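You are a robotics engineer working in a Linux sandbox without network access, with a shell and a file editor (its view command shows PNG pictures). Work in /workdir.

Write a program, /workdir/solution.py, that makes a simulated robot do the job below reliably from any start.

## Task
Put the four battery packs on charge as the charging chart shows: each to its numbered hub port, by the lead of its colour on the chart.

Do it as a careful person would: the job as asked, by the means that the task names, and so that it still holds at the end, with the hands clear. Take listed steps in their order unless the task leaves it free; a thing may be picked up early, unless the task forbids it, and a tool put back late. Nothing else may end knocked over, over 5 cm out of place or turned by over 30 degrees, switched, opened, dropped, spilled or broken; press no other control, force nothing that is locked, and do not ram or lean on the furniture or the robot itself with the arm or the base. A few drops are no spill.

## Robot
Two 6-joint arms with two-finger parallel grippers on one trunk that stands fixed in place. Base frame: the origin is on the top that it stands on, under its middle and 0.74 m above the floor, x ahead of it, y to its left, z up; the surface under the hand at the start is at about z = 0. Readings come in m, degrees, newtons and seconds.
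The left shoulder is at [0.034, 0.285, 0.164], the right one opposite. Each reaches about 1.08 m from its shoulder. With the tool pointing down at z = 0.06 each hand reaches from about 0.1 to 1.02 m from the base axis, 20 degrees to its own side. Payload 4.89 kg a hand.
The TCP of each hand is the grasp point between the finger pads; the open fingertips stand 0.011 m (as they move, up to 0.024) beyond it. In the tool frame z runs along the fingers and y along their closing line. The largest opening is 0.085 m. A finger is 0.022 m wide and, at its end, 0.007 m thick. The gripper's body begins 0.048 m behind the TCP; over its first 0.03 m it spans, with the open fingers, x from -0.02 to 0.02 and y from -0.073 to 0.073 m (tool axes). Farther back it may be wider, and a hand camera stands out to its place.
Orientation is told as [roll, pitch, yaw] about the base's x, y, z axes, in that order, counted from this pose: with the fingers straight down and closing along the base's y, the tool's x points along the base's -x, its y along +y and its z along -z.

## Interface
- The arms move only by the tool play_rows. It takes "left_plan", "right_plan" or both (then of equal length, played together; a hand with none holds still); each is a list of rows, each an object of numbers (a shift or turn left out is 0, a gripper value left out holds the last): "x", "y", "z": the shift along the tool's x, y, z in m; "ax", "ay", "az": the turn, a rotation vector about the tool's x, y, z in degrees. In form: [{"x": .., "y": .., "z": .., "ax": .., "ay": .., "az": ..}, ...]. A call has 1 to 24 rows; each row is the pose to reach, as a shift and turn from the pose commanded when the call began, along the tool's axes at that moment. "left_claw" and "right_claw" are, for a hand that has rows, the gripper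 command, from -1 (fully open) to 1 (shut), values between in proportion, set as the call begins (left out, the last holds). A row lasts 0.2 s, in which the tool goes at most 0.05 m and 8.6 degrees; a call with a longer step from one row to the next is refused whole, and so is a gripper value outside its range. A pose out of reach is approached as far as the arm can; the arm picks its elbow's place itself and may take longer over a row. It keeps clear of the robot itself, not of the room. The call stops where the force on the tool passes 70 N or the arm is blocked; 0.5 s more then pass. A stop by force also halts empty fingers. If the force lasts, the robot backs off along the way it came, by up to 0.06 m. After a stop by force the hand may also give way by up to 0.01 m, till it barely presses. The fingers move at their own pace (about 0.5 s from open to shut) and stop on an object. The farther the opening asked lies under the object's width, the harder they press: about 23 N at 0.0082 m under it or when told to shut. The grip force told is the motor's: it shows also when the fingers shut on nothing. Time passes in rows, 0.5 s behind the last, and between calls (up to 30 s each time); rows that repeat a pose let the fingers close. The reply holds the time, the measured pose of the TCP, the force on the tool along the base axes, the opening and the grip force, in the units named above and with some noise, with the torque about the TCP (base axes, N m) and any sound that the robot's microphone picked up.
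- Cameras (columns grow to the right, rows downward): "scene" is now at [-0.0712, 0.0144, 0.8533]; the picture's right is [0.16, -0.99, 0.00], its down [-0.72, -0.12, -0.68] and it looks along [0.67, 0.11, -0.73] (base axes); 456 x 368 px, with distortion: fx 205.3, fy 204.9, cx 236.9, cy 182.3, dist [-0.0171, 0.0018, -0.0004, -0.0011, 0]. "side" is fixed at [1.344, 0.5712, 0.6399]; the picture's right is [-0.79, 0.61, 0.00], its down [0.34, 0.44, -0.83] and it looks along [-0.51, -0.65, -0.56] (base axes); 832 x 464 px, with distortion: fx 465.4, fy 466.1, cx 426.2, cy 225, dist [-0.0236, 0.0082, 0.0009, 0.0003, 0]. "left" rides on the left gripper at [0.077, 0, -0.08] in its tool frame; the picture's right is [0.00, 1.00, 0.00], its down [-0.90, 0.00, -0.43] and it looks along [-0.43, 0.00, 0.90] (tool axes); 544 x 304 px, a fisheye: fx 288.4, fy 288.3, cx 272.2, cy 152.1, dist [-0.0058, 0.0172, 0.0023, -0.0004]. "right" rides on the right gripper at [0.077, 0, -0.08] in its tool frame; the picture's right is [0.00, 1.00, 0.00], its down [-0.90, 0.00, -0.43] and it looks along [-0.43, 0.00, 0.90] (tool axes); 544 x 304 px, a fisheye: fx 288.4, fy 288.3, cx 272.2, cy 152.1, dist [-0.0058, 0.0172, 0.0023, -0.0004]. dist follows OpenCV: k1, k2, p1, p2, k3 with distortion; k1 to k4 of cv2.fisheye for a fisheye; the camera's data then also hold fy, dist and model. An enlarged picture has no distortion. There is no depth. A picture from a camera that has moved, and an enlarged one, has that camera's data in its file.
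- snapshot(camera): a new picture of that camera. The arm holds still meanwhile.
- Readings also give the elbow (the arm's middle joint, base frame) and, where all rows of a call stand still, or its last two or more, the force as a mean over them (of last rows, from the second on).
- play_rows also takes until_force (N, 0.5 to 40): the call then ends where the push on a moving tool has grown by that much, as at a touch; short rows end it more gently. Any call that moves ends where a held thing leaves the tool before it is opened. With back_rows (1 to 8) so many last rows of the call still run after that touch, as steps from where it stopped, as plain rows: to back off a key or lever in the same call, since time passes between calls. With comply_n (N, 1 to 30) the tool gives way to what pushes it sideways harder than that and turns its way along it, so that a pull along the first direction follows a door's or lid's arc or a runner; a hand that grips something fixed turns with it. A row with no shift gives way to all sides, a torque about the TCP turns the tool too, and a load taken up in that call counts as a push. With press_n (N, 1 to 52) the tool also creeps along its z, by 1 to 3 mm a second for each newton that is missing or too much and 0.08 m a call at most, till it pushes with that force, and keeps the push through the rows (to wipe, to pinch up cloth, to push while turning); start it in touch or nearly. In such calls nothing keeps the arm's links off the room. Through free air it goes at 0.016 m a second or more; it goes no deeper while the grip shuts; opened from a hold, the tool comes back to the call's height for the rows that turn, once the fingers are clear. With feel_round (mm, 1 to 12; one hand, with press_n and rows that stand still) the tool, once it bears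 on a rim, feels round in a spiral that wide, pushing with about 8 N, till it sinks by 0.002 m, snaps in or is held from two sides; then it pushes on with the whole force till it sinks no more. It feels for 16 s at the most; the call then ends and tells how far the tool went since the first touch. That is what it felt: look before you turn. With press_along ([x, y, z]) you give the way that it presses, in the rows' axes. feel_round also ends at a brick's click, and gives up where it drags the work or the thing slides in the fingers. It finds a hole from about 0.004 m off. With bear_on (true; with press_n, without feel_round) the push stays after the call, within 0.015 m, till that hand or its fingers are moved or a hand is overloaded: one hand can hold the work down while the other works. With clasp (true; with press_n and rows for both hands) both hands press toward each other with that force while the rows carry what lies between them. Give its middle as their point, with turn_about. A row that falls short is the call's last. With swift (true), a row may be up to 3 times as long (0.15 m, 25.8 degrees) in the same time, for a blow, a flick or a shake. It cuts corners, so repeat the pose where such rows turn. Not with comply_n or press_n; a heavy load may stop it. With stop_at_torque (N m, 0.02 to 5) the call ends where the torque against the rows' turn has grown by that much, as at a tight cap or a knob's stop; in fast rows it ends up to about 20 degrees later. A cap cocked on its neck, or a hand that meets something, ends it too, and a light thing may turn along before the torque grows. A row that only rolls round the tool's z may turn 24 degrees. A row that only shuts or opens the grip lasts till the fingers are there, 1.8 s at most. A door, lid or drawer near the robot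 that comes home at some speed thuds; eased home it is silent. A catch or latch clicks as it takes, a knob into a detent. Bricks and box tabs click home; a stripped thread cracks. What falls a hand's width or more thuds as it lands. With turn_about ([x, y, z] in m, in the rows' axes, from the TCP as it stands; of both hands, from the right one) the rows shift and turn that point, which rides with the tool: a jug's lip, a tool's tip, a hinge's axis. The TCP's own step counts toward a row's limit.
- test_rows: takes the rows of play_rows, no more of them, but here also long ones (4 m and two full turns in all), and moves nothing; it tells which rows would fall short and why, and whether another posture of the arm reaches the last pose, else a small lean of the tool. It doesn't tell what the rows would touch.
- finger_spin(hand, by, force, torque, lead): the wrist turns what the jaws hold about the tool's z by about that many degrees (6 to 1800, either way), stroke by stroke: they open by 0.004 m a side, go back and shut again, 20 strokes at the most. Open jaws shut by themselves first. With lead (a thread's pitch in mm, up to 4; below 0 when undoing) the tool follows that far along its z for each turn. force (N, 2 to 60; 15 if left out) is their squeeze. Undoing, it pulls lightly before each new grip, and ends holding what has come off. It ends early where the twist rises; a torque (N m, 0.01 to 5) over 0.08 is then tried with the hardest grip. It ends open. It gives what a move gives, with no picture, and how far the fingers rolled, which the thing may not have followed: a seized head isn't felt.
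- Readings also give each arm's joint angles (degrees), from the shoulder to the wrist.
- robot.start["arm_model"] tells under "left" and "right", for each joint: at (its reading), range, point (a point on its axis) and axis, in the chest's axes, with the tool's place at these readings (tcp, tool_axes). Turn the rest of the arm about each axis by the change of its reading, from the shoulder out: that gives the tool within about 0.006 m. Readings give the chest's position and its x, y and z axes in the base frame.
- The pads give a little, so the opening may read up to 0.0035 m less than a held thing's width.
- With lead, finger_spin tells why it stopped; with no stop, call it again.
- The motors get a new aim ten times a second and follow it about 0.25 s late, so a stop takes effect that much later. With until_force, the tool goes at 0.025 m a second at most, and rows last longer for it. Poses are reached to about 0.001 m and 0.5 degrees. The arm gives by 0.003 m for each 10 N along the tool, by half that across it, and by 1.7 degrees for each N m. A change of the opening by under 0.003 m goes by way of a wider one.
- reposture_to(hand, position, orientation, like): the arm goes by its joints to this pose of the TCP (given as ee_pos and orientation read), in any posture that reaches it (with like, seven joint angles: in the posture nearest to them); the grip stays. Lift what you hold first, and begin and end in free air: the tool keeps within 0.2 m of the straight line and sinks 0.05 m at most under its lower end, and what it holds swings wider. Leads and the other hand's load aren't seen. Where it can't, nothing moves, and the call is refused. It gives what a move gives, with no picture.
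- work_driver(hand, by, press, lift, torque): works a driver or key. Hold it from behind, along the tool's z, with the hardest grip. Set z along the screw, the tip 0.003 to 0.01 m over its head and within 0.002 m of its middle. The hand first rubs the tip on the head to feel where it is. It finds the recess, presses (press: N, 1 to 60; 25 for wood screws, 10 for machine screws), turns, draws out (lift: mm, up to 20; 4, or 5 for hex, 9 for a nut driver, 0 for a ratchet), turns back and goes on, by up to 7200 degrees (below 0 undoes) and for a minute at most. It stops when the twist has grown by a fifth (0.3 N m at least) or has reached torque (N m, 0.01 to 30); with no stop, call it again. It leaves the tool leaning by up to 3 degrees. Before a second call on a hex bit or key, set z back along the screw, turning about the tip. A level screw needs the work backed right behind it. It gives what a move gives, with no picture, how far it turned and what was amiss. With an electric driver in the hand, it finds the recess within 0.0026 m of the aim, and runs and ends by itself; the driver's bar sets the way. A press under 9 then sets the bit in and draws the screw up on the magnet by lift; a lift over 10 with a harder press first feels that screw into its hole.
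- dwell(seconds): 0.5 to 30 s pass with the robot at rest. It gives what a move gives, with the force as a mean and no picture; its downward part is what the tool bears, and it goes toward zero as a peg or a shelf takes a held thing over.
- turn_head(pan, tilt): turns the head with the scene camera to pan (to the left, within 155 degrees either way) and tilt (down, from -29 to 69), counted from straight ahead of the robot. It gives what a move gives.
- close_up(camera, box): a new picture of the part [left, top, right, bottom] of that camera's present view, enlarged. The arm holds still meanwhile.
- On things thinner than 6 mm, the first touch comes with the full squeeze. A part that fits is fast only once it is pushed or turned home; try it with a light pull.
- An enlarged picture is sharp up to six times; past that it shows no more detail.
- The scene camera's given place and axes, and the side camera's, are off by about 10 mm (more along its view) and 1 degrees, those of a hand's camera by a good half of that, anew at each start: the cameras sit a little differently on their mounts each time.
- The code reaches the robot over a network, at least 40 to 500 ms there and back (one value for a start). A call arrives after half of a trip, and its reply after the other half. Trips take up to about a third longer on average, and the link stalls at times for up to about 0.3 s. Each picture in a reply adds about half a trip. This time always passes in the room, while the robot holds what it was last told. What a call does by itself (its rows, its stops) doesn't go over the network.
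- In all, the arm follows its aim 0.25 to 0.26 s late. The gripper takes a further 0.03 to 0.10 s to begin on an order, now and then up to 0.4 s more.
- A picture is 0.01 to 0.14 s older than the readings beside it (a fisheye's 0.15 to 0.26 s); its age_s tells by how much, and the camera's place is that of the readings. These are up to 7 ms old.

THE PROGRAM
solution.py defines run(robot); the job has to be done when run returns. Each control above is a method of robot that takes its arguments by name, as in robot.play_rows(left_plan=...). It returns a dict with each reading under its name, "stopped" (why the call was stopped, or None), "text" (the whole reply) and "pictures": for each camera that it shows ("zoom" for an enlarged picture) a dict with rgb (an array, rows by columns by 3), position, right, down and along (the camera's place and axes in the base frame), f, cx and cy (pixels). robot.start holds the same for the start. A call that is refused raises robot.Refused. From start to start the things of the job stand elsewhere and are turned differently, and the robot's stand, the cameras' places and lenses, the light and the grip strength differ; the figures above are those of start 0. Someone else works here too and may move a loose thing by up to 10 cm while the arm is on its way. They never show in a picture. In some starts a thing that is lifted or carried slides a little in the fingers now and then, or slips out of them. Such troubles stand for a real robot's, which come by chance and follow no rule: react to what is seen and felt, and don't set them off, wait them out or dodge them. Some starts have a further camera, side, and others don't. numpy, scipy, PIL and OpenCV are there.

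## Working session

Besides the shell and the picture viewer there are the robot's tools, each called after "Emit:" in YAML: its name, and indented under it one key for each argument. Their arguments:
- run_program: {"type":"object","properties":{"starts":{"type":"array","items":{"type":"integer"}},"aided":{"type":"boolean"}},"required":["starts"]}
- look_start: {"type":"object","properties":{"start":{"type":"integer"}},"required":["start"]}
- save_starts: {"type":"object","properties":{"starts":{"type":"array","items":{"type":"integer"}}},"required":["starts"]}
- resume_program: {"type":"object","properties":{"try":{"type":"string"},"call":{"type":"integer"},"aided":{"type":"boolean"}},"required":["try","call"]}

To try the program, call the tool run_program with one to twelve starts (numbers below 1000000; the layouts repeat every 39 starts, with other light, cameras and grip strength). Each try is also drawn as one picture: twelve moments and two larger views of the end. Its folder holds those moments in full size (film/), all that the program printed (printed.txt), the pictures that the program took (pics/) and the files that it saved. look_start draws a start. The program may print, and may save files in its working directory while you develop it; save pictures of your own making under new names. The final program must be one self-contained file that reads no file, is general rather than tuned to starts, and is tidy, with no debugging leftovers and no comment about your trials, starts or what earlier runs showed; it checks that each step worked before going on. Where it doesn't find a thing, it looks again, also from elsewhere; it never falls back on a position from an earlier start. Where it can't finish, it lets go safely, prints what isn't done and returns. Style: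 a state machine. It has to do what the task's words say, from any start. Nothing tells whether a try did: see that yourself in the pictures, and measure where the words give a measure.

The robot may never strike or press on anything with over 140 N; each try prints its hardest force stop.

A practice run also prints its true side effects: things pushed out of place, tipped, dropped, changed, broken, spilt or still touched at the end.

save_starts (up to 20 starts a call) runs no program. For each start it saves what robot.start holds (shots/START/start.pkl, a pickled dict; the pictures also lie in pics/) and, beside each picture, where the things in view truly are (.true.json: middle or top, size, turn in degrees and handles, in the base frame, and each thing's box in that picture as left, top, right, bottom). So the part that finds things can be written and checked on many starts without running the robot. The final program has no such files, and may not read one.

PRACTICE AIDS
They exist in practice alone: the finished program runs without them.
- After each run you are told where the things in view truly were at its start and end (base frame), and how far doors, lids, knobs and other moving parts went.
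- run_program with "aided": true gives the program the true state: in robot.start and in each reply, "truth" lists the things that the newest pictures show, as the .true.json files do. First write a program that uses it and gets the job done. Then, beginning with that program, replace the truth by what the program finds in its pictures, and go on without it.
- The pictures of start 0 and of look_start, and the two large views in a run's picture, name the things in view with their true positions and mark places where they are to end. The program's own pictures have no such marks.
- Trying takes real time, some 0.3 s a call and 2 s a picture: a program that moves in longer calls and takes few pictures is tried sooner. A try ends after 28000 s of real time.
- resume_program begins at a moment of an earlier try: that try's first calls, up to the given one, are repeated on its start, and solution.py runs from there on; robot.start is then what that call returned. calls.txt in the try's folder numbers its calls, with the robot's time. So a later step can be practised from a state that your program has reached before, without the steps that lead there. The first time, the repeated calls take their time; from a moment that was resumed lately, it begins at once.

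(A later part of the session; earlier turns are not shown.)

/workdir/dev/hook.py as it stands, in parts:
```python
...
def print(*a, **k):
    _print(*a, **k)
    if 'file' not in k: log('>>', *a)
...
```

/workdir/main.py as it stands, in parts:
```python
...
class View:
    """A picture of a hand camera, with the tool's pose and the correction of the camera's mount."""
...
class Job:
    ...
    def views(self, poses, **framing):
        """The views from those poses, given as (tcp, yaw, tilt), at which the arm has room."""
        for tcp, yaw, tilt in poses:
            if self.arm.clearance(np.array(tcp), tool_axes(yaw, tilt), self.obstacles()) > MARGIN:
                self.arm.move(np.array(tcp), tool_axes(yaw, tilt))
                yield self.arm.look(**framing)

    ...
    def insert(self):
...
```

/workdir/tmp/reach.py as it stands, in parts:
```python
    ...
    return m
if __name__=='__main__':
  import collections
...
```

Emit:
run_program:
  starts: [4,8,9,12,13,14,19,22,24,32,37,38]
  aided: true

```text
start 4: the program ran to its end; ended at 1028 s after 709 calls; force stops 0; side effects: none; picture: runs/012_start4/film.png
truly, at the start (base frame, m): green lead middle [0.941, -0.096, 0.002]; large green plug middle [0.813, -0.096, 0.005], turned 127.0 degrees; small green plug middle [0.855, -0.214, 0.004], turned 117.0 degrees; red lead middle [0.96, -0.363, 0.002]; large red plug middle [0.865, -0.263, 0.005], turned 70.0 degrees; small red plug middle [0.823, -0.379, 0.004], turned 70.0 degrees; yellow lead middle [0.899, 0.345, 0.002]; large yellow plug middle [0.798, 0.251, 0.005], turned 106.0 degrees; small yellow plug middle [0.763, 0.37, 0.004], turned 106.0 degrees; blue lead middle [0.975, 0.041, 0.003]; large blue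 plug middle [0.905, -0.095, 0.005], turned 132.0 degrees; small blue plug middle [0.839, 0.045, 0.004], turned 117.0 degrees; battery pack middle [0.66, 0.26, 0.028], turned 90.0 degrees; battery pack middle [0.66, 0.15, 0.028], turned 90.0 degrees; charging chart middle [0.47, -0.086, 0.133], turned 91.0 degrees; battery pack middle [0.66, -0.25, 0.028], turned 90.0 degrees
truly, at the end (base frame, m): green lead middle [0.888, -0.204, 0.007]; large green plug middle [0.744, -0.104, 0.028], turned 90.0 degrees; small green plug middle [0.815, -0.355, 0.004], turned 119.0 degrees; red lead middle [0.851, -0.168, 0.012]; large red plug middle [0.744, -0.032, 0.028], turned 90.0 degrees; small red plug middle [0.744, -0.249, 0.028], turned 91.0 degrees; yellow lead middle [0.825, 0.036, 0.018]; large yellow plug middle [0.744, -0.068, 0.028], turned 90.0 degrees; small yellow plug middle [0.744, 0.151, 0.028], turned 90.0 degrees; blue lead middle [0.849, 0.119, 0.011]; large blue plug middle [0.744, 0.039, 0.028], turned 89.0 degrees; small blue plug middle [0.744, 0.259, 0.028], turned 90.0 degrees; charging chart middle [0.47, -0.086, 0.133], turned 91.0 degrees; battery pack middle [0.659, -0.25, 0.028], turned 90.0 degrees; battery pack middle [0.66, 0.26, 0.028], turned 90.0 degrees; battery pack middle [0.66, -0.36, 0.028], turned 90.0 degrees
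truly, parts that move: brown snack box left back ear turns from 90 (shut) to 0 (open) degrees: 0 at the start, 0 to 0 on the way, 0 at the end; brown snack box left side turns from 90 (shut) to 0 (open) degrees: 0 at the start, 0 to 0 on the way, 0 at the end; brown snack box left front ear turns from 90 (shut) to 0 (open) degrees: -0 at the start, -0 to -0 on the way, -0 at the end
chart: pack A by the green lead to port 2, pack B by the red lead to port 4, pack C by the yellow lead to port 3, pack D by the blue lead to port 6
shift: the fingers missed the small green plug
shift: the fingers missed the small green plug
shift: the fingers missed the small green plug
shift: the fingers missed the small green plug
shift: the fingers missed the small green plug
not done: the small green plug is not in pack A

start 8: the program ran to its end; ended at 605 s after 420 calls; force stops 0; side effects: none; picture: runs/012_start8/film.png
truly, at the start (base frame, m): green lead middle [0.995, -0.171, 0.003]; large green plug middle [0.872, -0.108, 0.005], turned 89.0 degrees; small green plug middle [0.871, -0.232, 0.004], turned 89.0 degrees; red lead middle [1.038, -0.368, 0.0]; large red plug middle [0.921, -0.296, 0.005], turned 85.0 degrees; small red plug middle [0.911, -0.42, 0.004], turned 85.0 degrees; yellow lead middle [0.903, 0.249, 0.002]; large yellow plug middle [0.782, 0.181, 0.005], turned 93.0 degrees; small yellow plug middle [0.777, 0.305, 0.004], turned 93.0 degrees; blue lead middle [1.003, -0.116, 0.002]; large blue plug middle [0.876, -0.172, 0.005], turned 87.0 degrees; small blue plug middle [0.884, -0.048, 0.004], turned 87.0 degrees; charging chart middle [0.476, -0.087, 0.133], turned 90.0 degrees; battery pack middle [0.66, 0.21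, 0.028], turned 90.0 degrees; battery pack middle [0.66, 0.1, 0.028], turned 90.0 degrees; battery pack middle [0.66, -0.3, 0.028], turned 90.0 degrees
truly, at the end (base frame, m): green lead middle [0.808, -0.23, 0.02]; large green plug middle [0.744, -0.154, 0.028], turned 91.0 degrees; small green plug middle [0.744, -0.409, 0.028], turned 90.0 degrees; red lead middle [0.859, -0.193, 0.01]; large red plug middle [0.744, -0.082, 0.028], turned 90.0 degrees; small red plug middle [0.744, -0.3, 0.028], turned 90.0 degrees; yellow lead middle [0.82, -0.045, 0.021]; large yellow plug middle [0.744, -0.118, 0.028], turned 90.0 degrees; small yellow plug middle [0.744, 0.1, 0.028], turned 90.0 degrees; blue lead middle [0.794, 0.033, 0.016]; large blue plug middle [0.744, -0.011, 0.028], turned 89.0 degrees; small blue plug middle [0.744, 0.21, 0.028], turned 89.0 degrees; charging chart middle [0.476, -0.087, 0.133], turned 90.0 degrees; battery pack middle [0.659, -0.3, 0.028], turned 90.0 degrees; battery pack middle [0.66, 0.21, 0.028], turned 90.0 degrees; battery pack middle [0.66, -0.41, 0.028], turned 90.0 degrees
truly, parts that move: brown snack box left back ear turns from 90 (shut) to 0 (open) degrees: 0 at the start, 0 to 0 on the way, 0 at the end; brown snack box left side turns from 90 (shut) to 0 (open) degrees: 0 at the start, 0 to 0 on the way, 0 at the end; brown snack box left front ear turns from 90 (shut) to 0 (open) degrees: -0 at the start, -0 to -0 on the way, -0 at the end
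read_plan: the chart could not be read
chart: pack A by the green lead to port 2, pack B by the red lead to port 4, pack C by the yellow lead to port 3, pack D by the blue lead to port 6
all four packs are on charge

start 9: the program ran to its end; ended at 832 s after 620 calls; force stops 0; side effects: none; picture: runs/012_start9/film.png
truly, at the start (base frame, m): green lead middle [0.915, -0.224, 0.003]; large green plug middle [0.804, -0.157, 0.005], turned 79.0 degrees; small green plug middle [0.78, -0.279, 0.004], turned 79.0 degrees; red lead middle [1.024, -0.419, 0.001]; large red plug middle [0.969, -0.292, 0.005], turned 50.0 degrees; small red plug middle [0.89, -0.388, 0.004], turned 50.0 degrees; yellow lead middle [0.999, 0.334, 0.002]; large yellow plug middle [0.934, 0.212, 0.005], turned 125.0 degrees; small yellow plug middle [0.863, 0.313, 0.004], turned 125.0 degrees; blue lead middle [0.933, -0.094, 0.002]; large blue plug middle [0.794, -0.087, 0.005], turned 61.0 degrees; small blue plug middle [0.856, 0.021, 0.004], turned 61.0 degrees; battery pack middle [0.66, 0.26, 0.028], turned 90.0 degrees; battery pack middle [0.66, 0.15, 0.028], turned 90.0 degrees; battery pack middle [0.66, -0.25, 0.028], turned 90.0 degrees; battery pack middle [0.66, -0.36, 0.028], turned 90.0 degrees
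truly, at the end (base frame, m): green lead middle [0.854, -0.222, 0.015]; large green plug middle [0.744, -0.104, 0.028], turned 90.0 degrees; small green plug middle [0.744, -0.359, 0.028], turned 90.0 degrees; red lead middle [0.859, -0.148, 0.012]; large red plug middle [0.744, -0.032, 0.028], turned 90.0 degrees; small red plug middle [0.744, -0.25, 0.028], turned 90.0 degrees; yellow lead middle [0.882, 0.256, 0.007]; large yellow plug middle [0.941, 0.182, 0.005], turned 157.0 degrees; small yellow plug middle [0.744, 0.151, 0.028], turned 90.0 degrees; blue lead middle [0.859, 0.146, 0.013]; large blue plug middle [0.744, 0.04, 0.028], turned 90.0 degrees; small blue plug middle [0.745, 0.26, 0.028], turned 90.0 degrees; battery pack middle [0.659, -0.25, 0.028], turned 90.0 degrees; battery pack middle [0.66, 0.26, 0.028], turned 90.0 degrees; battery pack middle [0.66, -0.36, 0.028], turned 90.0 degrees; battery pack middle [0.66, 0.15, 0.028], turned 90.0 degrees
truly, parts that move: brown snack box left back ear turns from 90 (shut) to 0 (open) degrees: 0 at the start, 0 to 0 on the way, 0 at the end; brown snack box left side turns from 90 (shut) to 0 (open) degrees: 0 at the start, 0 to 0 on the way, 0 at the end; brown snack box left front ear turns from 90 (shut) to 0 (open) degrees: -0 at the start, -0 to -0 on the way, -0 at the end
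chart: pack A by the green lead to port 2, pack B by the red lead to port 4, pack C by the yellow lead to port 3, pack D by the blue lead to port 6
grasp: the left arm has no room at [0.95 0.2  0.09]
grasp: the left arm has no room at [0.95 0.2  0.09]
grasp: the left arm has no room at [0.95 0.2  0.09]
grasp: the left arm has no room at [0.95 0.2  0.09]
grasp: the left arm has no room at [0.95 0.2  0.09]
grasp: the left arm has no room at [0.95 0.2  0.09]
grasp: the left arm has no room at [0.95 0.2  0.09]
not done: the large yellow plug is not in port 3

start 12: the program ran to its end; ended at 635 s after 471 calls; force stops 0; side effects: none; picture: runs/012_start12/film.png
truly, at the start (base frame, m): green lead middle [0.99, -0.166, 0.002]; large green plug middle [0.858, -0.126, 0.005], turned 99.0 degrees; small green plug middle [0.878, -0.249, 0.004], turned 100.0 degrees; red lead middle [0.908, -0.364, 0.002]; large red plug middle [0.784, -0.303, 0.005], turned 91.0 degrees; small red plug middle [0.786, -0.427, 0.004], turned 91.0 degrees; yellow lead middle [0.899, 0.231, 0.002]; large yellow plug middle [0.788, 0.149, 0.005], turned 100.0 degrees; small yellow plug middle [0.767, 0.271, 0.004], turned 100.0 degrees; blue lead middle [0.908, -0.098, 0.003]; large blue plug middle [0.777, -0.127, 0.005], turned 78.0 degrees; small blue plug middle [0.801, -0.006, 0.004], turned 75.0 degrees; charging chart middle [0.468, -0.167, 0.133], turned 90.0 degrees; battery pack middle [0.66, 0.21, 0.028], turned 90.0 degrees; battery pack middle [0.66, 0.1, 0.028], turned 90.0 degrees; battery pack middle [0.66, -0.3, 0.028], turned 90.0 degrees
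truly, at the end (base frame, m): green lead middle [0.809, -0.23, 0.021]; large green plug middle [0.744, -0.154, 0.028], turned 91.0 degrees; small green plug middle [0.744, -0.41, 0.028], turned 90.0 degrees; red lead middle [0.857, -0.205, 0.01]; large red plug middle [0.744, -0.082, 0.028], turned 90.0 degrees; small red plug middle [0.744, -0.3, 0.028], turned 90.0 degrees; yellow lead middle [0.824, -0.021, 0.016]; large yellow plug middle [0.744, -0.118, 0.028], turned 90.0 degrees; small yellow plug middle [0.744, 0.1, 0.028], turned 90.0 degrees; blue lead middle [0.798, 0.034, 0.022]; large blue plug middle [0.744, -0.01, 0.028], turned 89.0 degrees; small blue plug middle [0.744, 0.21, 0.028], turned 89.0 degrees; charging chart middle [0.468, -0.167, 0.133], turned 90.0 degrees; battery pack middle [0.66, -0.3, 0.028], turned 90.0 degrees; battery pack middle [0.66, 0.21, 0.028], turned 90.0 degrees; battery pack middle [0.66, -0.41, 0.028], turned 90.0 degrees
truly, parts that move: brown snack box left back ear turns from 90 (shut) to 0 (open) degrees: 0 at the start, 0 to 0 on the way, 0 at the end; brown snack box left side turns from 90 (shut) to 0 (open) degrees: 0 at the start, 0 to 0 on the way, 0 at the end; brown snack box left front ear turns from 90 (shut) to 0 (open) degrees: -0 at the start, -0 to -0 on the way, -0 at the end
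chart: pack A by the green lead to port 2, pack B by the red lead to port 4, pack C by the yellow lead to port 3, pack D by the blue lead to port 6
all four packs are on charge

start 13: the program ran to its end; ended at 570 s after 413 calls; force stops 0; side effects: none; picture: runs/012_start13/film.png
truly, at the start (base frame, m): green lead middle [0.984, -0.049, 0.003]; large green plug middle [0.847, -0.05, 0.005], turned 117.0 degrees; small green plug middle [0.902, -0.16, 0.004], turned 117.0 degrees; red lead middle [0.925, -0.336, 0.002]; large red plug middle [0.811, -0.258, 0.005], turned 82.0 degrees; small red plug middle [0.794, -0.381, 0.004], turned 82.0 degrees; yellow lead middle [0.998, 0.18, 0.003]; large yellow plug middle [0.9, 0.076, 0.005], turned 112.0 degrees; small yellow plug middle [0.864, 0.204, 0.004], turned 107.0 degrees; blue lead middle [0.955, 0.038, 0.003]; large blue plug middle [0.817, 0.03, 0.005], turned 66.0 degrees; small blue plug middle [0.867, 0.144, 0.004], turned 67.0 degrees; charging chart middle [0.461, -0.05, 0.133], turned 90.0 degrees; battery pack middle [0.66, 0.15, 0.028], turned 90.0 degrees; battery pack middle [0.66, -0.25, 0.028], turned 90.0 degrees; battery pack middle [0.66, 0.26, 0.028], turned 90.0 degrees
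truly, at the end (base frame, m): green lead middle [0.81, -0.182, 0.017]; large green plug middle [0.744, -0.104, 0.028], turned 91.0 degrees; small green plug middle [0.744, -0.36, 0.028], turned 91.0 degrees; red lead middle [0.859, -0.144, 0.011]; large red plug middle [0.744, -0.032, 0.028], turned 90.0 degrees; small red plug middle [0.744, -0.25, 0.028], turned 90.0 degrees; yellow lead middle [0.818, 0.006, 0.024]; large yellow plug middle [0.744, -0.068, 0.028], turned 90.0 degrees; small yellow plug middle [0.744, 0.15, 0.028], turned 90.0 degrees; blue lead middle [0.804, 0.081, 0.017]; large blue plug middle [0.744, 0.04, 0.028], turned 90.0 degrees; small blue plug middle [0.745, 0.257, 0.028], turned 82.0 degrees; battery pack middle [0.659, -0.25, 0.028], turned 90.0 degrees; battery pack middle [0.66, 0.26, 0.028], turned 90.0 degrees; battery pack middle [0.66, -0.36, 0.028], turned 90.0 degrees; charging chart middle [0.461, -0.05, 0.133], turned 90.0 degrees
truly, parts that move: brown snack box left back ear turns from 90 (shut) to 0 (open) degrees: 0 at the start, 0 to 0 on the way, 0 at the end; brown snack box left side turns from 90 (shut) to 0 (open) degrees: 0 at the start, 0 to 0 on the way, 0 at the end
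chart: pack A by the green lead to port 2, pack B by the red lead to port 4, pack C by the yellow lead to port 3, pack D by the blue lead to port 6
all four packs are on charge

start 14: the program ran to its end; ended at 501 s after 355 calls; force stops 0; side effects: none; picture: runs/012_start14/film.png
truly, at the start (base frame, m): green lead middle [0.977, -0.077, 0.003]; large green plug middle [0.841, -0.049, 0.005], turned 104.0 degrees; small green plug middle [0.873, -0.168, 0.005], turned 109.0 degrees; red lead middle [0.922, -0.415, 0.002]; large red plug middle [0.797, -0.355, 0.005], turned 91.0 degrees; small red plug middle [0.8, -0.479, 0.004], turned 91.0 degrees; yellow lead middle [0.942, 0.328, 0.002]; large yellow plug middle [0.827, 0.252, 0.005], turned 97.0 degrees; small yellow plug middle [0.813, 0.375, 0.004], turned 97.0 degrees; blue lead middle [0.954, -0.101, 0.004]; large blue plug middle [0.818, -0.124, 0.005], turned 73.0 degrees; small blue plug middle [0.854, -0.004, 0.005], turned 72.0 degrees; battery pack middle [0.66, 0.26, 0.028], turned 90.0 degrees; battery pack middle [0.66, -0.25, 0.028], turned 90.0 degrees; battery pack middle [0.66, 0.15, 0.028], turned 90.0 degrees; charging chart middle [0.468, -0.033, 0.133], turned 90.0 degrees
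truly, at the end (base frame, m): green lead middle [0.808, -0.18, 0.02]; large green plug middle [0.744, -0.104, 0.028], turned 91.0 degrees; small green plug middle [0.744, -0.36, 0.028], turned 90.0 degrees; red lead middle [0.859, -0.147, 0.011]; large red plug middle [0.744, -0.032, 0.028], turned 90.0 degrees; small red plug middle [0.744, -0.251, 0.028], turned 90.0 degrees; yellow lead middle [0.818, 0.007, 0.021]; large yellow plug middle [0.744, -0.068, 0.028], turned 90.0 degrees; small yellow plug middle [0.744, 0.15, 0.028], turned 90.0 degrees; blue lead middle [0.793, 0.082, 0.016]; large blue plug middle [0.744, 0.04, 0.028], turned 90.0 degrees; small blue plug middle [0.744, 0.259, 0.028], turned 89.0 degrees; battery pack middle [0.66, 0.26, 0.028], turned 90.0 degrees; battery pack middle [0.66, -0.25, 0.028], turned 90.0 degrees; battery pack middle [0.659, -0.36, 0.028], turned 90.0 degrees; battery pack middle [0.66, 0.15, 0.028], turned 90.0 degrees
truly, parts that move: brown snack box left back ear turns from 90 (shut) to 0 (open) degrees: 0 at the start, 0 to 0 on the way, 0 at the end; brown snack box left side turns from 90 (shut) to 0 (open) degrees: 0 at the start, 0 to 0 on the way, 0 at the end
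chart: pack A by the green lead to port 2, pack B by the red lead to port 4, pack C by the yellow lead to port 3, pack D by the blue lead to port 6
all four packs are on charge

start 19: the program ran to its end; ended at 503 s after 357 calls; force stops 0; side effects: none; picture: runs/012_start19/film.png
truly, at the start (base frame, m): green lead middle [1.001, -0.115, 0.002]; large green plug middle [0.877, -0.052, 0.005], turned 90.0 degrees; small green plug middle [0.878, -0.176, 0.004], turned 90.0 degrees; red lead middle [0.968, -0.382, 0.002]; large red plug middle [0.858, -0.297, 0.005], turned 79.0 degrees; small red plug middle [0.835, -0.419, 0.004], turned 79.0 degrees; yellow lead middle [0.992, 0.342, 0.002]; large yellow plug middle [0.919, 0.225, 0.005], turned 121.0 degrees; small yellow plug middle [0.855, 0.331, 0.004], turned 121.0 degrees; blue lead middle [0.924, -0.078, 0.002]; large blue plug middle [0.787, -0.062, 0.005], turned 57.0 degrees; small blue plug middle [0.855, 0.042, 0.004], turned 57.0 degrees; battery pack middle [0.66, -0.25, 0.028], turned 90.0 degrees; battery pack middle [0.66, 0.15, 0.028], turned 90.0 degrees; battery pack middle [0.66, 0.26, 0.028], turned 90.0 degrees; battery pack middle [0.66, -0.36, 0.028], turned 90.0 degrees
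truly, at the end (base frame, m): green lead middle [0.854, -0.231, 0.013]; large green plug middle [0.744, -0.104, 0.028], turned 90.0 degrees; small green plug middle [0.744, -0.361, 0.028], turned 90.0 degrees; red lead middle [0.859, -0.148, 0.012]; large red plug middle [0.744, -0.032, 0.028], turned 90.0 degrees; small red plug middle [0.744, -0.25, 0.028], turned 90.0 degrees; yellow lead middle [0.86, 0.044, 0.014]; large yellow plug middle [0.744, -0.068, 0.028], turned 90.0 degrees; small yellow plug middle [0.744, 0.151, 0.028], turned 90.0 degrees; blue lead middle [0.859, 0.147, 0.012]; large blue plug middle [0.744, 0.04, 0.028], turned 90.0 degrees; small blue plug middle [0.744, 0.259, 0.028], turned 90.0 degrees; battery pack middle [0.659, -0.25, 0.028], turned 90.0 degrees; battery pack middle [0.66, 0.26, 0.028], turned 90.0 degrees; battery pack middle [0.66, -0.36, 0.028], turned 90.0 degrees; charging chart middle [0.47, -0.039, 0.133], turned 89.0 degrees
truly, parts that move: brown snack box left back ear turns from 90 (shut) to 0 (open) degrees: 0 at the start, 0 to 0 on the way, 0 at the end; brown snack box left side turns from 90 (shut) to 0 (open) degrees: 0 at the start, 0 to 0 on the way, 0 at the end
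chart: pack A by the green lead to port 2, pack B by the red lead to port 4, pack C by the yellow lead to port 3, pack D by the blue lead to port 6
all four packs are on charge

start 22: the program crashed; ended at 131 s after 84 calls; force stops 0; side effects: sb leaflet was pushed out of place; picture: runs/012_start22/film.png
truly, at the start (base frame, m): green lead middle [0.956, -0.231, 0.002]; large green plug middle [0.859, -0.133, 0.005], turned 71.0 degrees; small green plug middle [0.819, -0.25, 0.004], turned 71.0 degrees; red lead middle [0.919, -0.388, 0.002]; large red plug middle [0.784, -0.357, 0.005], turned 104.0 degrees; small red plug middle [0.813, -0.477, 0.004], turned 104.0 degrees; yellow lead middle [0.928, 0.326, 0.002]; large yellow plug middle [0.813, 0.25, 0.005], turned 96.0 degrees; small yellow plug middle [0.799, 0.374, 0.004], turned 96.0 degrees; blue lead middle [0.978, 0.102, 0.002]; large blue plug middle [0.91, -0.018, 0.005], turned 124.0 degrees; small blue plug middle [0.841, 0.085, 0.004], turned 124.0 degrees; battery pack middle [0.66, -0.25, 0.028], turned 90.0 degrees; battery pack middle [0.66, 0.26, 0.028], turned 90.0 degrees; charging chart middle [0.461, -0.05, 0.133], turned 90.0 degrees; battery pack middle [0.66, 0.15, 0.028], turned 90.0 degrees
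truly, at the end (base frame, m): green lead middle [0.956, -0.231, 0.002]; large green plug middle [0.859, -0.133, 0.005], turned 71.0 degrees; small green plug middle [0.819, -0.25, 0.004], turned 71.0 degrees; red lead middle [0.919, -0.388, 0.002]; large red plug middle [0.784, -0.357, 0.005], turned 104.0 degrees; small red plug middle [0.813, -0.477, 0.004], turned 104.0 degrees; yellow lead middle [0.928, 0.326, 0.002]; large yellow plug middle [0.813, 0.25, 0.005], turned 96.0 degrees; small yellow plug middle [0.799, 0.374, 0.004], turned 96.0 degrees; blue lead middle [0.978, 0.102, 0.002]; large blue plug middle [0.91, -0.018, 0.005], turned 124.0 degrees; small blue plug middle [0.841, 0.085, 0.004], turned 124.0 degrees; battery pack middle [0.66, 0.15, 0.028], turned 90.0 degrees; battery pack middle [0.66, -0.25, 0.028], turned 90.0 degrees; battery pack middle [0.66, 0.26, 0.028], turned 90.0 degrees; charging chart middle [0.461, -0.05, 0.133], turned 90.0 degrees
truly, parts that move: brown snack box left back ear turns from 90 (shut) to 0 (open) degrees: 0 at the start, 0 to 0 on the way, 0 at the end; brown snack box left side turns from 90 (shut) to 0 (open) degrees: 0 at the start, 0 to 0 on the way, 0 at the end; brown snack box left front ear turns from 90 (shut) to 0 (open) degrees: -0 at the start, -0 to -0 on the way, -0 at the end
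chart: pack A by the green lead to port 2, pack B by the red lead to port 4, pack C by the yellow lead to port 3, pack D by the blue lead to port 6
Traceback (most recent call last):
  File "solution.py", line 1166, in run
    try: Job(robot).run()
         ~~~~~~~~~~~~~~^^
  File "solution.py", line 662, in run
    state = state()
  File "solution.py", line 1153, in g
    r = f(self)
  File "solution.py", line 845, in overview
    seat = self.seat(colour, kind)
  File "solution.py", line 716, in seat
    return at_height(place + heading(self.facing) * (setback + kind.body[0] / 2 + 0.0005), SOCKET_HEIGHT)
                     ~~~~~~^~~~~~~~~~~~~~~~~~~~~~~~~~~~~~~~~~~~~~~~~~~~~~~~~~~~~~~~~~~~~~
TypeError: unsupported operand type(s) for +: 'NoneType' and 'float'

start 24: the program ran to its end; ended at 989 s after 702 calls; force stops 0; side effects: none; picture: runs/012_start24/film.png
truly, at the start (base frame, m): green lead middle [0.957, -0.138, 0.002]; large green plug middle [0.82, -0.12, 0.005], turned 109.0 degrees; small green plug middle [0.861, -0.237, 0.004], turned 109.0 degrees; red lead middle [1.027, -0.425, 0.001]; large red plug middle [0.959, -0.304, 0.005], turned 56.0 degrees; small red plug middle [0.89, -0.408, 0.004], turned 56.0 degrees; yellow lead middle [0.982, 0.186, 0.002]; large yellow plug middle [0.886, 0.089, 0.005], turned 110.0 degrees; small yellow plug middle [0.845, 0.202, 0.004], turned 113.0 degrees; blue lead middle [0.931, 0.158, 0.003]; large blue plug middle [0.882, 0.038, 0.005], turned 122.0 degrees; small blue plug middle [0.784, 0.132, 0.004], turned 125.0 degrees; battery pack middle [0.66, 0.26, 0.028], turned 90.0 degrees; battery pack middle [0.66, 0.15, 0.028], turned 90.0 degrees; battery pack middle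 [0.66, -0.25, 0.028], turned 90.0 degrees; battery pack middle [0.66, -0.36, 0.028], turned 90.0 degrees
truly, at the end (base frame, m): green lead middle [0.854, -0.232, 0.012]; large green plug middle [0.744, -0.104, 0.028], turned 90.0 degrees; small green plug middle [0.744, -0.36, 0.028], turned 90.0 degrees; red lead middle [0.886, -0.355, 0.007]; large red plug middle [0.966, -0.278, 0.005], turned 12.0 degrees; small red plug middle [0.745, -0.25, 0.028], turned 90.0 degrees; yellow lead middle [0.859, 0.047, 0.012]; large yellow plug middle [0.744, -0.068, 0.028], turned 90.0 degrees; small yellow plug middle [0.744, 0.15, 0.028], turned 90.0 degrees; blue lead middle [0.859, 0.147, 0.013]; large blue plug middle [0.744, 0.04, 0.028], turned 90.0 degrees; small blue plug middle [0.744, 0.26, 0.028], turned 90.0 degrees; battery pack middle [0.66, 0.26, 0.028], turned 90.0 degrees; battery pack middle [0.66, -0.25, 0.028], turned 90.0 degrees; battery pack middle [0.659, -0.36, 0.028], turned 90.0 degrees; battery pack middle [0.66, 0.15, 0.028], turned 90.0 degrees
truly, parts that move: brown snack box left back ear turns from 90 (shut) to 0 (open) degrees: 0 at the start, 0 to 0 on the way, 0 at the end; brown snack box left side turns from 90 (shut) to 0 (open) degrees: 0 at the start, 0 to 0 on the way, 0 at the end; brown snack box left front ear turns from 90 (shut) to 0 (open) degrees: -0 at the start, -0 to -0 on the way, -0 at the end
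chart: pack A by the green lead to port 2, pack B by the red lead to port 4, pack C by the yellow lead to port 3, pack D by the blue lead to port 6
inspect: stopped in row 9 (right hand): the arm was blocked (upper arm on something outside); the commanded pose is now the measured one
recover: stopped in row 2 (right hand): the arm was blocked (upper arm on something outside); the commanded pose is now the measured one
recover: stopped in row 2 (right hand): the arm was blocked (upper arm on something outside); the commanded pose is now the measured one
recover: stopped in row 2 (right hand): the arm was blocked (upper arm on something outside); the commanded pose is now the measured one
grasp: the right arm has no room at [ 0.97 -0.32  0.09]
grasp: the right arm has no room at [ 0.97 -0.32  0.09]
grasp: the right arm has no room at [ 0.97 -0.32  0.09]
grasp: the right arm has no room at [ 0.97 -0.32  0.09]
grasp: the right arm has no room at [ 0.97 -0.32  0.09]
shift: the fingers missed the large yellow plug
grasp: the right arm has no room at [ 0.97 -0.32  0.09]
not done: the large red plug is not in port 4

start 32: the program ran to its end; ended at 774 s after 595 calls; force stops 0; side effects: none; picture: runs/012_start32/film.png
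truly, at the start (base frame, m): green lead middle [0.942, -0.102, 0.004]; large green plug middle [0.816, -0.136, 0.005], turned 134.0 degrees; small green plug middle [0.888, -0.238, 0.004], turned 132.0 degrees; red lead middle [0.958, -0.366, 0.002]; large red plug middle [0.821, -0.383, 0.005], turned 124.0 degrees; small red plug middle [0.89, -0.486, 0.004], turned 124.0 degrees; yellow lead middle [1.034, 0.222, 0.0]; large yellow plug middle [0.933, 0.128, 0.005], turned 106.0 degrees; small yellow plug middle [0.899, 0.247, 0.004], turned 106.0 degrees; blue lead middle [0.951, -0.026, 0.002]; large blue plug middle [0.813, -0.026, 0.005], turned 63.0 degrees; small blue plug middle [0.869, 0.085, 0.004], turned 63.0 degrees; charging chart middle [0.461, -0.1, 0.133], turned 90.0 degrees; battery pack middle [0.66, -0.3, 0.028], turned 90.0 degrees; battery pack middle [0.66, 0.21, 0.028], turned 90.0 degrees; battery pack middle [0.66, 0.1, 0.028], turned 90.0 degrees
truly, at the end (base frame, m): green lead middle [0.852, -0.271, 0.014]; large green plug middle [0.744, -0.154, 0.028], turned 90.0 degrees; small green plug middle [0.744, -0.41, 0.028], turned 90.0 degrees; red lead middle [0.854, -0.21, 0.012]; large red plug middle [0.744, -0.082, 0.028], turned 90.0 degrees; small red plug middle [0.744, -0.3, 0.028], turned 90.0 degrees; yellow lead middle [0.86, -0.008, 0.013]; large yellow plug middle [0.744, -0.118, 0.028], turned 90.0 degrees; small yellow plug middle [0.744, 0.1, 0.028], turned 90.0 degrees; blue lead middle [0.847, 0.066, 0.011]; large blue plug middle [0.744, -0.011, 0.028], turned 87.0 degrees; small blue plug middle [0.744, 0.211, 0.028], turned 90.0 degrees; charging chart middle [0.465, -0.1, 0.133], turned 90.0 degrees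; battery pack middle [0.659, -0.3, 0.028], turned 90.0 degrees; battery pack middle [0.66, 0.21, 0.028], turned 90.0 degrees; battery pack middle [0.659, -0.41, 0.028], turned 90.0 degrees
truly, parts that move: brown snack box left back ear turns from 90 (shut) to 0 (open) degrees: 0 at the start, 0 to 0 on the way, 0 at the end; brown snack box left side turns from 90 (shut) to 0 (open) degrees: 0 at the start, 0 to 0 on the way, 0 at the end; brown snack box left front ear turns from 90 (shut) to 0 (open) degrees: -0 at the start, -0 to -0 on the way, -0 at the end
read_plan: the chart could not be read
read_plan: the chart could not be read
read_plan: the chart could not be read
chart: pack A by the green lead to port 2, pack B by the red lead to port 4, pack C by the yellow lead to port 3, pack D by the blue lead to port 6
grasp: stopped in row 3 (right hand): the arm was blocked (upper arm on something outside); the commanded pose is now the measured one
grasp: stopped in row 3 (right hand): the arm was blocked (upper arm on something outside); the commanded pose is now the measured one
grasp: stopped in row 1 (right hand): the arm was blocked (upper arm on something outside); the commanded pose is now the measured one
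grasp: stopped in row 3 (right hand): the arm was blocked (upper arm on something outside); the commanded pose is now the measured one
all four packs are on charge

start 37: the program ran to its end; ended at 536 s after 353 calls; force stops 0; side effects: none; picture: runs/012_start37/film.png
truly, at the start (base frame, m): green lead middle [0.929, -0.048, 0.002]; large green plug middle [0.801, -0.003, 0.005], turned 96.0 degrees; small green plug middle [0.812, -0.119, 0.004], turned 96.0 degrees; red lead middle [0.983, -0.231, 0.002]; large red plug middle [0.866, -0.157, 0.005], turned 84.0 degrees; small red plug middle [0.854, -0.28, 0.004], turned 84.0 degrees; yellow lead middle [0.937, 0.369, 0.002]; large yellow plug middle [0.815, 0.305, 0.005], turned 91.0 degrees; small yellow plug middle [0.813, 0.429, 0.004], turned 91.0 degrees; blue lead middle [0.962, 0.093, 0.002]; large blue plug middle [0.832, 0.125, 0.005], turned 55.0 degrees; small blue plug middle [0.874, 0.168, 0.004], turned 74.0 degrees; charging chart middle [0.469, 0.088, 0.133], turned 90.0 degrees; battery pack middle [0.66, -0.15, 0.028], turned 90.0 degrees; battery pack middle [0.66, -0.26, 0.028], turned 90.0 degrees; battery pack middle [0.66, 0.25, 0.028], turned 90.0 degrees
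truly, at the end (base frame, m): green lead middle [0.855, -0.13, 0.014]; large green plug middle [0.744, -0.004, 0.028], turned 90.0 degrees; small green plug middle [0.744, -0.259, 0.028], turned 90.0 degrees; red lead middle [0.859, -0.047, 0.011]; large red plug middle [0.744, 0.068, 0.028], turned 90.0 degrees; small red plug middle [0.744, -0.15, 0.028], turned 90.0 degrees; yellow lead middle [0.826, 0.132, 0.019]; large yellow plug middle [0.744, 0.032, 0.028], turned 90.0 degrees; small yellow plug middle [0.744, 0.25, 0.028], turned 90.0 degrees; blue lead middle [0.854, 0.231, 0.011]; large blue plug middle [0.744, 0.14, 0.028], turned 90.0 degrees; small blue plug middle [0.744, 0.36, 0.028], turned 90.0 degrees; charging chart middle [0.469, 0.088, 0.133], turned 90.0 degrees; battery pack middle [0.66, -0.26, 0.028], turned 90.0 degrees; battery pack middle [0.66, 0.25, 0.028], turned 90.0 degrees; battery pack middle [0.66, 0.36, 0.028], turned 90.0 degrees
truly, parts that move: brown snack box left side turns from 90 (shut) to 0 (open) degrees: 0 at the start, 0 to 0 on the way, 0 at the end
chart: pack A by the green lead to port 2, pack B by the red lead to port 4, pack C by the yellow lead to port 3, pack D by the blue lead to port 6
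all four packs are on charge

start 38: the program ran to its end; ended at 214 s after 124 calls; force stops 0; side effects: none; picture: runs/012_start38/film.png
truly, at the start (base frame, m): green lead middle [0.957, -0.077, 0.002]; large green plug middle [0.82, -0.054, 0.005], turned 107.0 degrees; small green plug middle [0.857, -0.172, 0.004], turned 107.0 degrees; red lead middle [0.883, -0.483, 0.002]; large red plug middle [0.793, -0.377, 0.005], turned 67.0 degrees; small red plug middle [0.745, -0.491, 0.004], turned 67.0 degrees; yellow lead middle [0.94, 0.294, 0.002]; large yellow plug middle [0.838, 0.2, 0.005], turned 106.0 degrees; small yellow plug middle [0.804, 0.32, 0.004], turned 106.0 degrees; blue lead middle [0.975, 0.1, 0.002]; large blue plug middle [0.899, -0.016, 0.005], turned 120.0 degrees; small blue plug middle [0.837, 0.092, 0.004], turned 120.0 degrees; battery pack middle [0.66, -0.36, 0.028], turned 90.0 degrees; battery pack middle [0.66, -0.25, 0.028], turned 90.0 degrees; charging chart middle [0.469, -0.014, 0.133], turned 91.0 degrees; battery pack middle [0.66, 0.15, 0.028], turned 90.0 degrees
truly, at the end (base frame, m): green lead middle [0.957, -0.077, 0.002]; large green plug middle [0.82, -0.054, 0.005], turned 107.0 degrees; small green plug middle [0.857, -0.172, 0.004], turned 107.0 degrees; red lead middle [0.883, -0.483, 0.002]; large red plug middle [0.793, -0.377, 0.005], turned 67.0 degrees; small red plug middle [0.745, -0.491, 0.004], turned 67.0 degrees; yellow lead middle [0.94, 0.294, 0.002]; large yellow plug middle [0.838, 0.2, 0.005], turned 106.0 degrees; small yellow plug middle [0.804, 0.32, 0.004], turned 106.0 degrees; blue lead middle [0.975, 0.1, 0.002]; large blue plug middle [0.899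, -0.016, 0.005], turned 120.0 degrees; small blue plug middle [0.837, 0.092, 0.004], turned 120.0 degrees; battery pack middle [0.66, 0.26, 0.028], turned 90.0 degrees; battery pack middle [0.66, -0.25, 0.028], turned 90.0 degrees; battery pack middle [0.66, -0.36, 0.028], turned 90.0 degrees; battery pack middle [0.66, 0.15, 0.028], turned 90.0 degrees
look_for_station: the hub and the four packs were not all found
look_for_station: the hub and the four packs were not all found
look_for_station: the hub and the four packs were not all found
look_for_station: the hub and the four packs were not all found
not done: no pack is on charge, since the station or its chart was not made out
```

```bash
cd /workdir && grep -n -A40 "small green plug" runs/012_start4/log.txt | head -120 | cut -c1-260
```

```text
80:      small green plug [ 0.8536 -0.2143  0.0045] yaw 25.9 m0.89 true [ 0.8536 -0.2142  0.004 ] yaw 26 tilt 90 z [0.0, 0.009] Grip(point=array([ 0.9341, -0.1732,  0.002 ]), yaw=np.float64(31.73968323428403), tilt=10, width=0.004, direct=False)
81-[210 t=303] grasp right
82-      push 214 [ -0.  -0. -20.] 3 from [ 0.9304 -0.1749  0.0418] went [  0.9   1.  -12.3] F [-0.1 -0.5  0.7] True gap 0.0145
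83-      gap 0.0 28.4 offset [-0.0873  0.0064 -0.0252]
84-       true [ 0.8555 -0.2162  0.004 ] yaw 19 tilt 90 z [0.0, 0.009] tcp [ 0.9313 -0.1739  0.0296] F [0.3 0.5 1.3]
85-[217 t=313] shift right
86:>> shift: the fingers missed the small green plug
87-[217 t=313] recover right
88-      push 219 [ 0.  0. 25.] 10 from [ 0.9312 -0.1739  0.0295] went [ 0.9  0.  24. ] F [0.5 0.7 0.2] False gap 0.0099
89-[220 t=317] overview right
90-      loose ['gS 0.855 -0.217 19 m0.83', 'yL 0.797 0.250 15 m0.87', 'bS 0.836 0.046 42 m0.80'] seated ['bL', 'gL', 'rL', 'rS']
91-[227 t=326] choose right
92-[227 t=326] inspect right
93:      small green plug [ 0.8555 -0.2164  0.0045] yaw 17.5 m0.91 true [ 0.8555 -0.2162  0.004 ] yaw 18 tilt 90 z [0.0, 0.009] Grip(point=array([ 0.9386, -0.1811,  0.002 ]), yaw=np.float64(33.95533731204719), tilt=10, width=0.004, direct=False)
94-[230 t=333] grasp right
95-      ! 236 play_rows None ['the right upper arm leant on something, up to 25 N']
96-      ! 237 play_rows None ['the right upper arm leant on something, up to 23 N']
97-      push 237 [ -0.  -0. -20.] 3 from [ 0.9352 -0.1834  0.041 ] went [  0.2   1.1 -12.6] F [ 0.3 -0.2  0.9] False gap 0.0147
98-      ! 238 play_rows None ['the right upper arm leant on something, up to 21 N']
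99-      gap 0.0005 36.0 offset [-0.0857  0.0158 -0.0238]
100-      ! 239 dwell None ['the right upper arm leant on something, up to 19 N']
101-       true [ 0.8565 -0.2172  0.004 ] yaw 19 tilt 90 z [0.0, 0.009] tcp [ 0.9358 -0.1816  0.0284] F [ 0.  -0.7 -0.2]
102-[240 t=346] shift right
103:>> shift: the fingers missed the small green plug
104-[240 t=346] recover right
105-      ! 241 play_rows None ['the right upper arm leant on something, up to 19 N']
106-      ! 242 play_rows None ['the right upper arm leant on something, up to 17 N']
107-      push 242 [ 0.  0. 25.] 10 from [ 0.9358 -0.1815  0.0281] went [ 0.  -0.7 23.2] F [-0.7 -0.7 -0.1] False gap 0.0102
108-[243 t=350] overview right
109-      loose ['gS 0.855 -0.218 21 m0.82', 'yS 0.798 0.251 15 m0.85', 'bS 0.836 0.046 42 m0.81'] seated ['bL', 'gL', 'rL', 'rS']
110-[250 t=360] choose right
111-[250 t=360] inspect right
112:      small green plug [ 0.8556 -0.217   0.0045] yaw 19.0 m0.90 true [ 0.8555 -0.2172  0.004 ] yaw 19 tilt 90 z [0.0, 0.009] Grip(point=array([ 0.9374, -0.1787,  0.002 ]), yaw=np.float64(34.43043656076702), tilt=10, width=0.004, direct=False)
113-[253 t=368] grasp right
114-      ! 258 play_rows stopped in row 10 (right hand): the force on the tool changed by as much as was asked; the commanded pose now lies on the row's line, as far along as the tool got ['the right upper arm leant on something, up to 18 N']
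115-      push 258 [ -0.  -0. -20.] 3 from [ 0.934  -0.1806  0.0411] went [  1.8  -0.2 -13.5] F [-0.7 -0.1 -1. ] True gap 0.0144
116-      ! 259 play_rows None ['the right upper arm leant on something, up to 20 N']
117-      gap 0.0001 35.4 offset [-0.0864  0.0153 -0.0238]
118-      ! 260 dwell None ['the right upper arm leant on something, up to 20 N']
119-       true [ 0.8555 -0.2172  0.004 ] yaw 20 tilt 90 z [0.0, 0.009] tcp [ 0.9355 -0.1807  0.028 ] F [-0.2 -1.4 -0.2]
120-[261 t=380] shift right
121:>> shift: the fingers missed the small green plug
122-[261 t=380] recover right
123-      ! 262 play_rows None ['the right upper arm leant on something, up to 20 N']
124-      ! 263 play_rows None ['the right upper arm leant on something, up to 17 N']
125-      push 264 [ 0.  0. 25.] 10 from [ 0.9353 -0.1807  0.0278] went [-0.8  2.  19.8] F [0.7 0.5 0.1] False gap 0.0101
126-[265 t=385] overview right
127-      loose ['gS 0.856 -0.218 22 m0.81', 'yL 0.798 0.250 15 m0.88', 'bS 0.836 0.046 41 m0.82'] seated ['bL', 'gL', 'rL', 'rS']
128-[272 t=394] choose right
129-[272 t=394] inspect right
130:      small green plug [ 0.856  -0.2173  0.0045] yaw 20.3 m0.90 true [ 0.8565 -0.2172  0.004 ] yaw 20 tilt 90 z [0.0, 0.009] Grip(point=array([ 0.9373, -0.178 ,  0.002 ]), yaw=np.float64(34.68328170667934), tilt=10, width=0.004, direct=False)
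131-[275 t=400] grasp right
132-      ! 280 play_rows None ['the right upper arm leant on something, up to 21 N']
133-      ! 281 play_rows None ['the right upper arm leant on something, up to 19 N']
134-      push 281 [ -0.  -0. -20.] 3 from [ 0.9347 -0.1798  0.041 ] went [  0.4  -0.4 -11.2] F [ 0.2  0.  -0.1] False gap 0.0141
135-      ! 282 play_rows None ['the right upper arm leant on something, up to 16 N']
136-      gap 0.0 30.1 offset [-0.0859  0.0141 -0.0248]
137-      ! 283 dwell None ['the right upper arm leant on something, up to 11 N']
138-       true [ 0.8555 -0.2172  0.004 ] yaw 21 tilt 90 z [0.0, 0.009] tcp [ 0.9346 -0.18    0.029 ] F [ 0.5 -0.2 -0.1]
139-[284 t=412] shift right
140:>> shift: the fingers missed the small green plug
141-[284 t=412] recover right
142-      ! 285 play_rows None ['the right upper arm leant on something, up to 11 N']
143-      ! 286 play_rows None ['the right upper arm leant on something, up to 10 N']
144-      push 286 [ 0.  0. 25.] 10 from [ 0.9346 -0.1804  0.0292] went [ 0.8  0.2 24.2] F [-0.3  0.8  0.3] False gap 0.01
145-[287 t=416] overview right
146-      loose ['gS 0.857 -0.218 21 m0.82', 'yL 0.797 0.250 15 m0.87', 'bS 0.836 0.045 42 m0.81'] seated ['bL', 'gL', 'rL', 'rS']
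147-[294 t=425] choose right
148-[294 t=425] inspect right
149:      small green plug [ 0.8574 -0.2173  0.0045] yaw 17.8 m0.91 true [ 0.8575 -0.2172  0.004 ] yaw 18 tilt 90 z [0.0, 0.009] Grip(point=array([ 0.9355, -0.1849,  0.002 ]), yaw=np.float64(30.95987357515739), tilt=10, width=0.004, direct=False)
150-[297 t=431] grasp right
151-      push 302 [ -0.  -0. -20.] 3 from [ 0.9323 -0.1876  0.0412] went [ -0.7  -0.4 -15. ] F [0.5 0.3 0.7] True gap 0.0137
152-      gap 0.0019 37.4 offset [-0.078   0.0126 -0.0221]
153-       true [ 0.8575 -0.2182  0.004 ] yaw 18 tilt 90 z [0.0, 0.009] tcp [ 0.9307 -0.188   0.0264] F [0.2 1.8 0.4]
154-[305 t=442] shift right
155:>> shift: the fingers missed the small green plug
156-[305 t=442] recover right
157-      push 307 [ 0.  0. 25.] 10 from [ 0.9307 -0.1881  0.0263] went [ 0.4 -0.1 24.5] F [0.  0.5 0.1] False gap 0.012
158-[308 t=446] overview right
159-      loose ['gS 0.857 -0.218 17 m0.80', 'yL 0.797 0.250 15 m0.87', 'bS 0.836 0.046 41 m0.81'] seated ['bL', 'gL', 'rL', 'rS']
160-[315 t=454] choose right
161-[315 t=454] inspect right
162:      small green plug [ 0.8571 -0.2174  0.0045] yaw 17.4 m0.91 true [ 0.8575 -0.2182  0.004 ] yaw 18 tilt 90 z [0.0, 0.009] Grip(point=array([ 0.8715, -0.2129,  0.0045]), yaw=np.float64(17.432289436307002), tilt=10, width=0.0125, direct=False)
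163-[318 t=461] grasp right
164-      push 324 [ -0.  -0. -20.] 3 from [ 0.8676 -0.2135  0.0412] went [  0.2   0.6 -15.7] F [ 0.6 -0.4  0.5] True gap 0.0227
165-      gap 0.0128 38.0 offset [-0.0115 -0.0008 -0.0227]
166-       true [ 0.8565 -0.2161  0.005 ] yaw 17 tilt 91 z [0.0, 0.009] tcp [ 0.8679 -0.2132  0.0269] F [-0.2  0.2  1.6]
167-[328 t=473] shift right
168-[331 t=478] lay_down right
169-      push 333 [ -0.  -0. -20.] 3 from [ 0.8568 -0.2909  0.041 ] went [ -0.8   0.7 -14.2] F [-0.9  2.   0.6] True gap 0.0128
170-[333 t=481] release right
171-      push 335 [ 0.  0. 25.] 6 from [ 0.8561 -0.2903  0.0268] went [ 0.  -1.3 25.5] F [0.2 0.2 0.4] False gap 0.0208
172-[336 t=485] overview right
173-      loose ['gS 0.843 -0.291 21 m0.89', 'rL 0.748 -0.037 -12 m0.89', 'yL 0.798 0.251 15 m0.87', 'bS 0.836 0.046 42 m0.81'] seated ['bL', 'gL', 'rS']
174-[343 t=493] choose right
175-[343 t=493] inspect right
176-      large red plug [ 0.7507 -0.0349  0.0045] yaw -13.6 m0.83 true [ 0.7467 -0.0362  0.028 ] yaw -13 tilt 90 z [0.023, 0.033] Grip(point=array([ 0.7565, -0.0363,  0.0045]), yaw=np.float64(-13.62280962743921), tilt=10, width=0.016, direct=False)
177-[346 t=499] grasp right
178-      push 351 [ -0.  -0. -20.] 3 from [ 0.7521 -0.0359  0.0415] went [ 0.6  1.  -0.1] F [-0.8 -0.4  1. ] True gap 0.0265
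179-      gap 0.0165 37.8 offset [-0.0022  0.0017 -0.0375]
180-       true [ 0.7467 -0.0362  0.027 ] yaw -12 tilt 92 z [0.022, 0.033] tcp [ 0.7524 -0.0372  0.042 ] F [-1.8 -4.7 -0.4]
181-[355 t=509] shift right
182-      ! 356 play_rows None ['heard: pop']
183-[358 t=514] lay_down right
184-      push 360 [ -0.  -0. -20.] 3 from [ 0.8172 -0.0389  0.0404] went [ -0.4   0.1 -14.5] F [-0.3  1.  -0.8] True gap 0.0162
185-[360 t=517] release right
186-      push 362 [ 0.  0. 25.] 6 from [ 0.8168 -0.0387  0.0258] went [-0.3  0.  24.1] F [ 0.6 -0.3  0. ] False gap 0.0241
187-[363 t=521] overview right
188-      loose ['gS 0.843 -0.292 21 m0.89', 'rL 0.809 -0.038 -10 m0.89', 'yL 0.797 0.250 15 m0.86', 'bS 0.836 0.046 41 m0.81'] seated ['bL', 'gL', 'rS']
189-[370 t=530] choose right
190-[370 t=530] inspect right
191-      large red plug [ 0.8086 -0.0372  0.0045] yaw -9.5 m0.91 true [ 0.8087 -0.0381  0.005 ] yaw -10 tilt 90 z [0.0, 0.009] Grip(point=array([ 0.8145, -0.0382,  0.0045]), yaw=np.float64(-9.504799768449402), tilt=10, width=0.016, direct=True)
192-[373 t=536] grasp right
193-      push 378 [ -0.  -0. -20.] 3 from [ 0.8104 -0.0371  0.0414] went [  0.1   0.9 -15.8] F [0.3 0.  0.1] True gap 0.0259
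194-      gap 0.0161 37.5 offset [-0.0018  0.     -0.0218]
195-       true [ 0.8097 -0.0361  0.005 ] yaw -10 tilt 90 z [0.0, 0.01] tcp [ 0.8106 -0.0362  0.0263] F [-0.8  0.   0. ]
196-[382 t=548] carry right
197-       true [ 0.7678 -0.031   0.051 ] yaw 0 tilt 90 z [0.046, 0.056] tcp [ 0.7684 -0.0311  0.0725] F [-0.4 -0.3 -0.1]
198-[386 t=552] insert right
199-      ! 389 play_rows None ['heard: snap']
```

```bash
cd /workdir && cat > dev/views.py <<'E'
import pickle, sys, cv2, numpy as np
sys.path.insert(0, '/workdir')
import main as M
def load(run):
    V = pickle.load(open('/workdir/runs/%s/views.pkl' % run, 'rb'))
    out = {}
    for k, v in V.items():
        w = M.View(v['picture'], v['tcp'], v['axes'], v['mount']); w.truth = v['truth']; out[k] = w
    return out
def mont(imgs, cols, name='/workdir/tmp/a.png', labels=None):
    imgs = [np.ascontiguousarray(np.clip(i, 0, 255).astype(np.uint8)) for i in imgs]
    h = max(i.shape[0] for i in imgs); w = max(i.shape[1] for i in imgs)
    rows = -(-len(imgs) // cols); out = np.zeros((rows * h, cols * w, 3), np.uint8)
    for n, i in enumerate(imgs):
        if i.ndim == 2: i = np.dstack([i] * 3)
        i = i.copy()
        if labels: cv2.putText(i, str(labels[n]), (3, 13), 0, 0.45, (255, 255, 0), 1)
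        out[n // cols * h:n // cols * h + i.shape[0], n % cols * w:n % cols * w + i.shape[1]] = i
    cv2.imwrite(name, out[..., ::-1])
if __name__ == '__main__':
    V = load(sys.argv[1]); cols = int(sys.argv[2]); scale = float(sys.argv[3])
    keys = [k for k in V if any(p in k for p in sys.argv[4:])]
    mont([cv2.resize(V[k].picture['rgb'], None, fx=scale, fy=scale, interpolation=cv2.INTER_AREA) for k in keys], cols, labels=keys)
    print(keys)
E
python3 dev/views.py 012_start38 3 1 look_for_station | cut -c1-300; python3 - <<'E'
import sys; sys.path.insert(0,'/workdir/dev')
from views import *
V=load('012_start38'); ks=[k for k in V if 'station' in k][:6]
V2=load('012_start22'); k2=[k for k in V2 if 'station' in k or 'calib' in k][:9]
mont([V[k].picture['rgb'] for k in ks]+[V2[k].picture['rgb'] for k in k2],3,labels=ks+k2)
E
```

```text
['013_look_for_station', '016_look_for_station', '019_look_for_station', '022_look_for_station', '025_look_for_station', '028_look_for_station', '043_look_for_station', '046_look_for_station', '049_look_for_station', '052_look_for_station', '055_look_for_station', '058_look_for_station', '073_look_f
```

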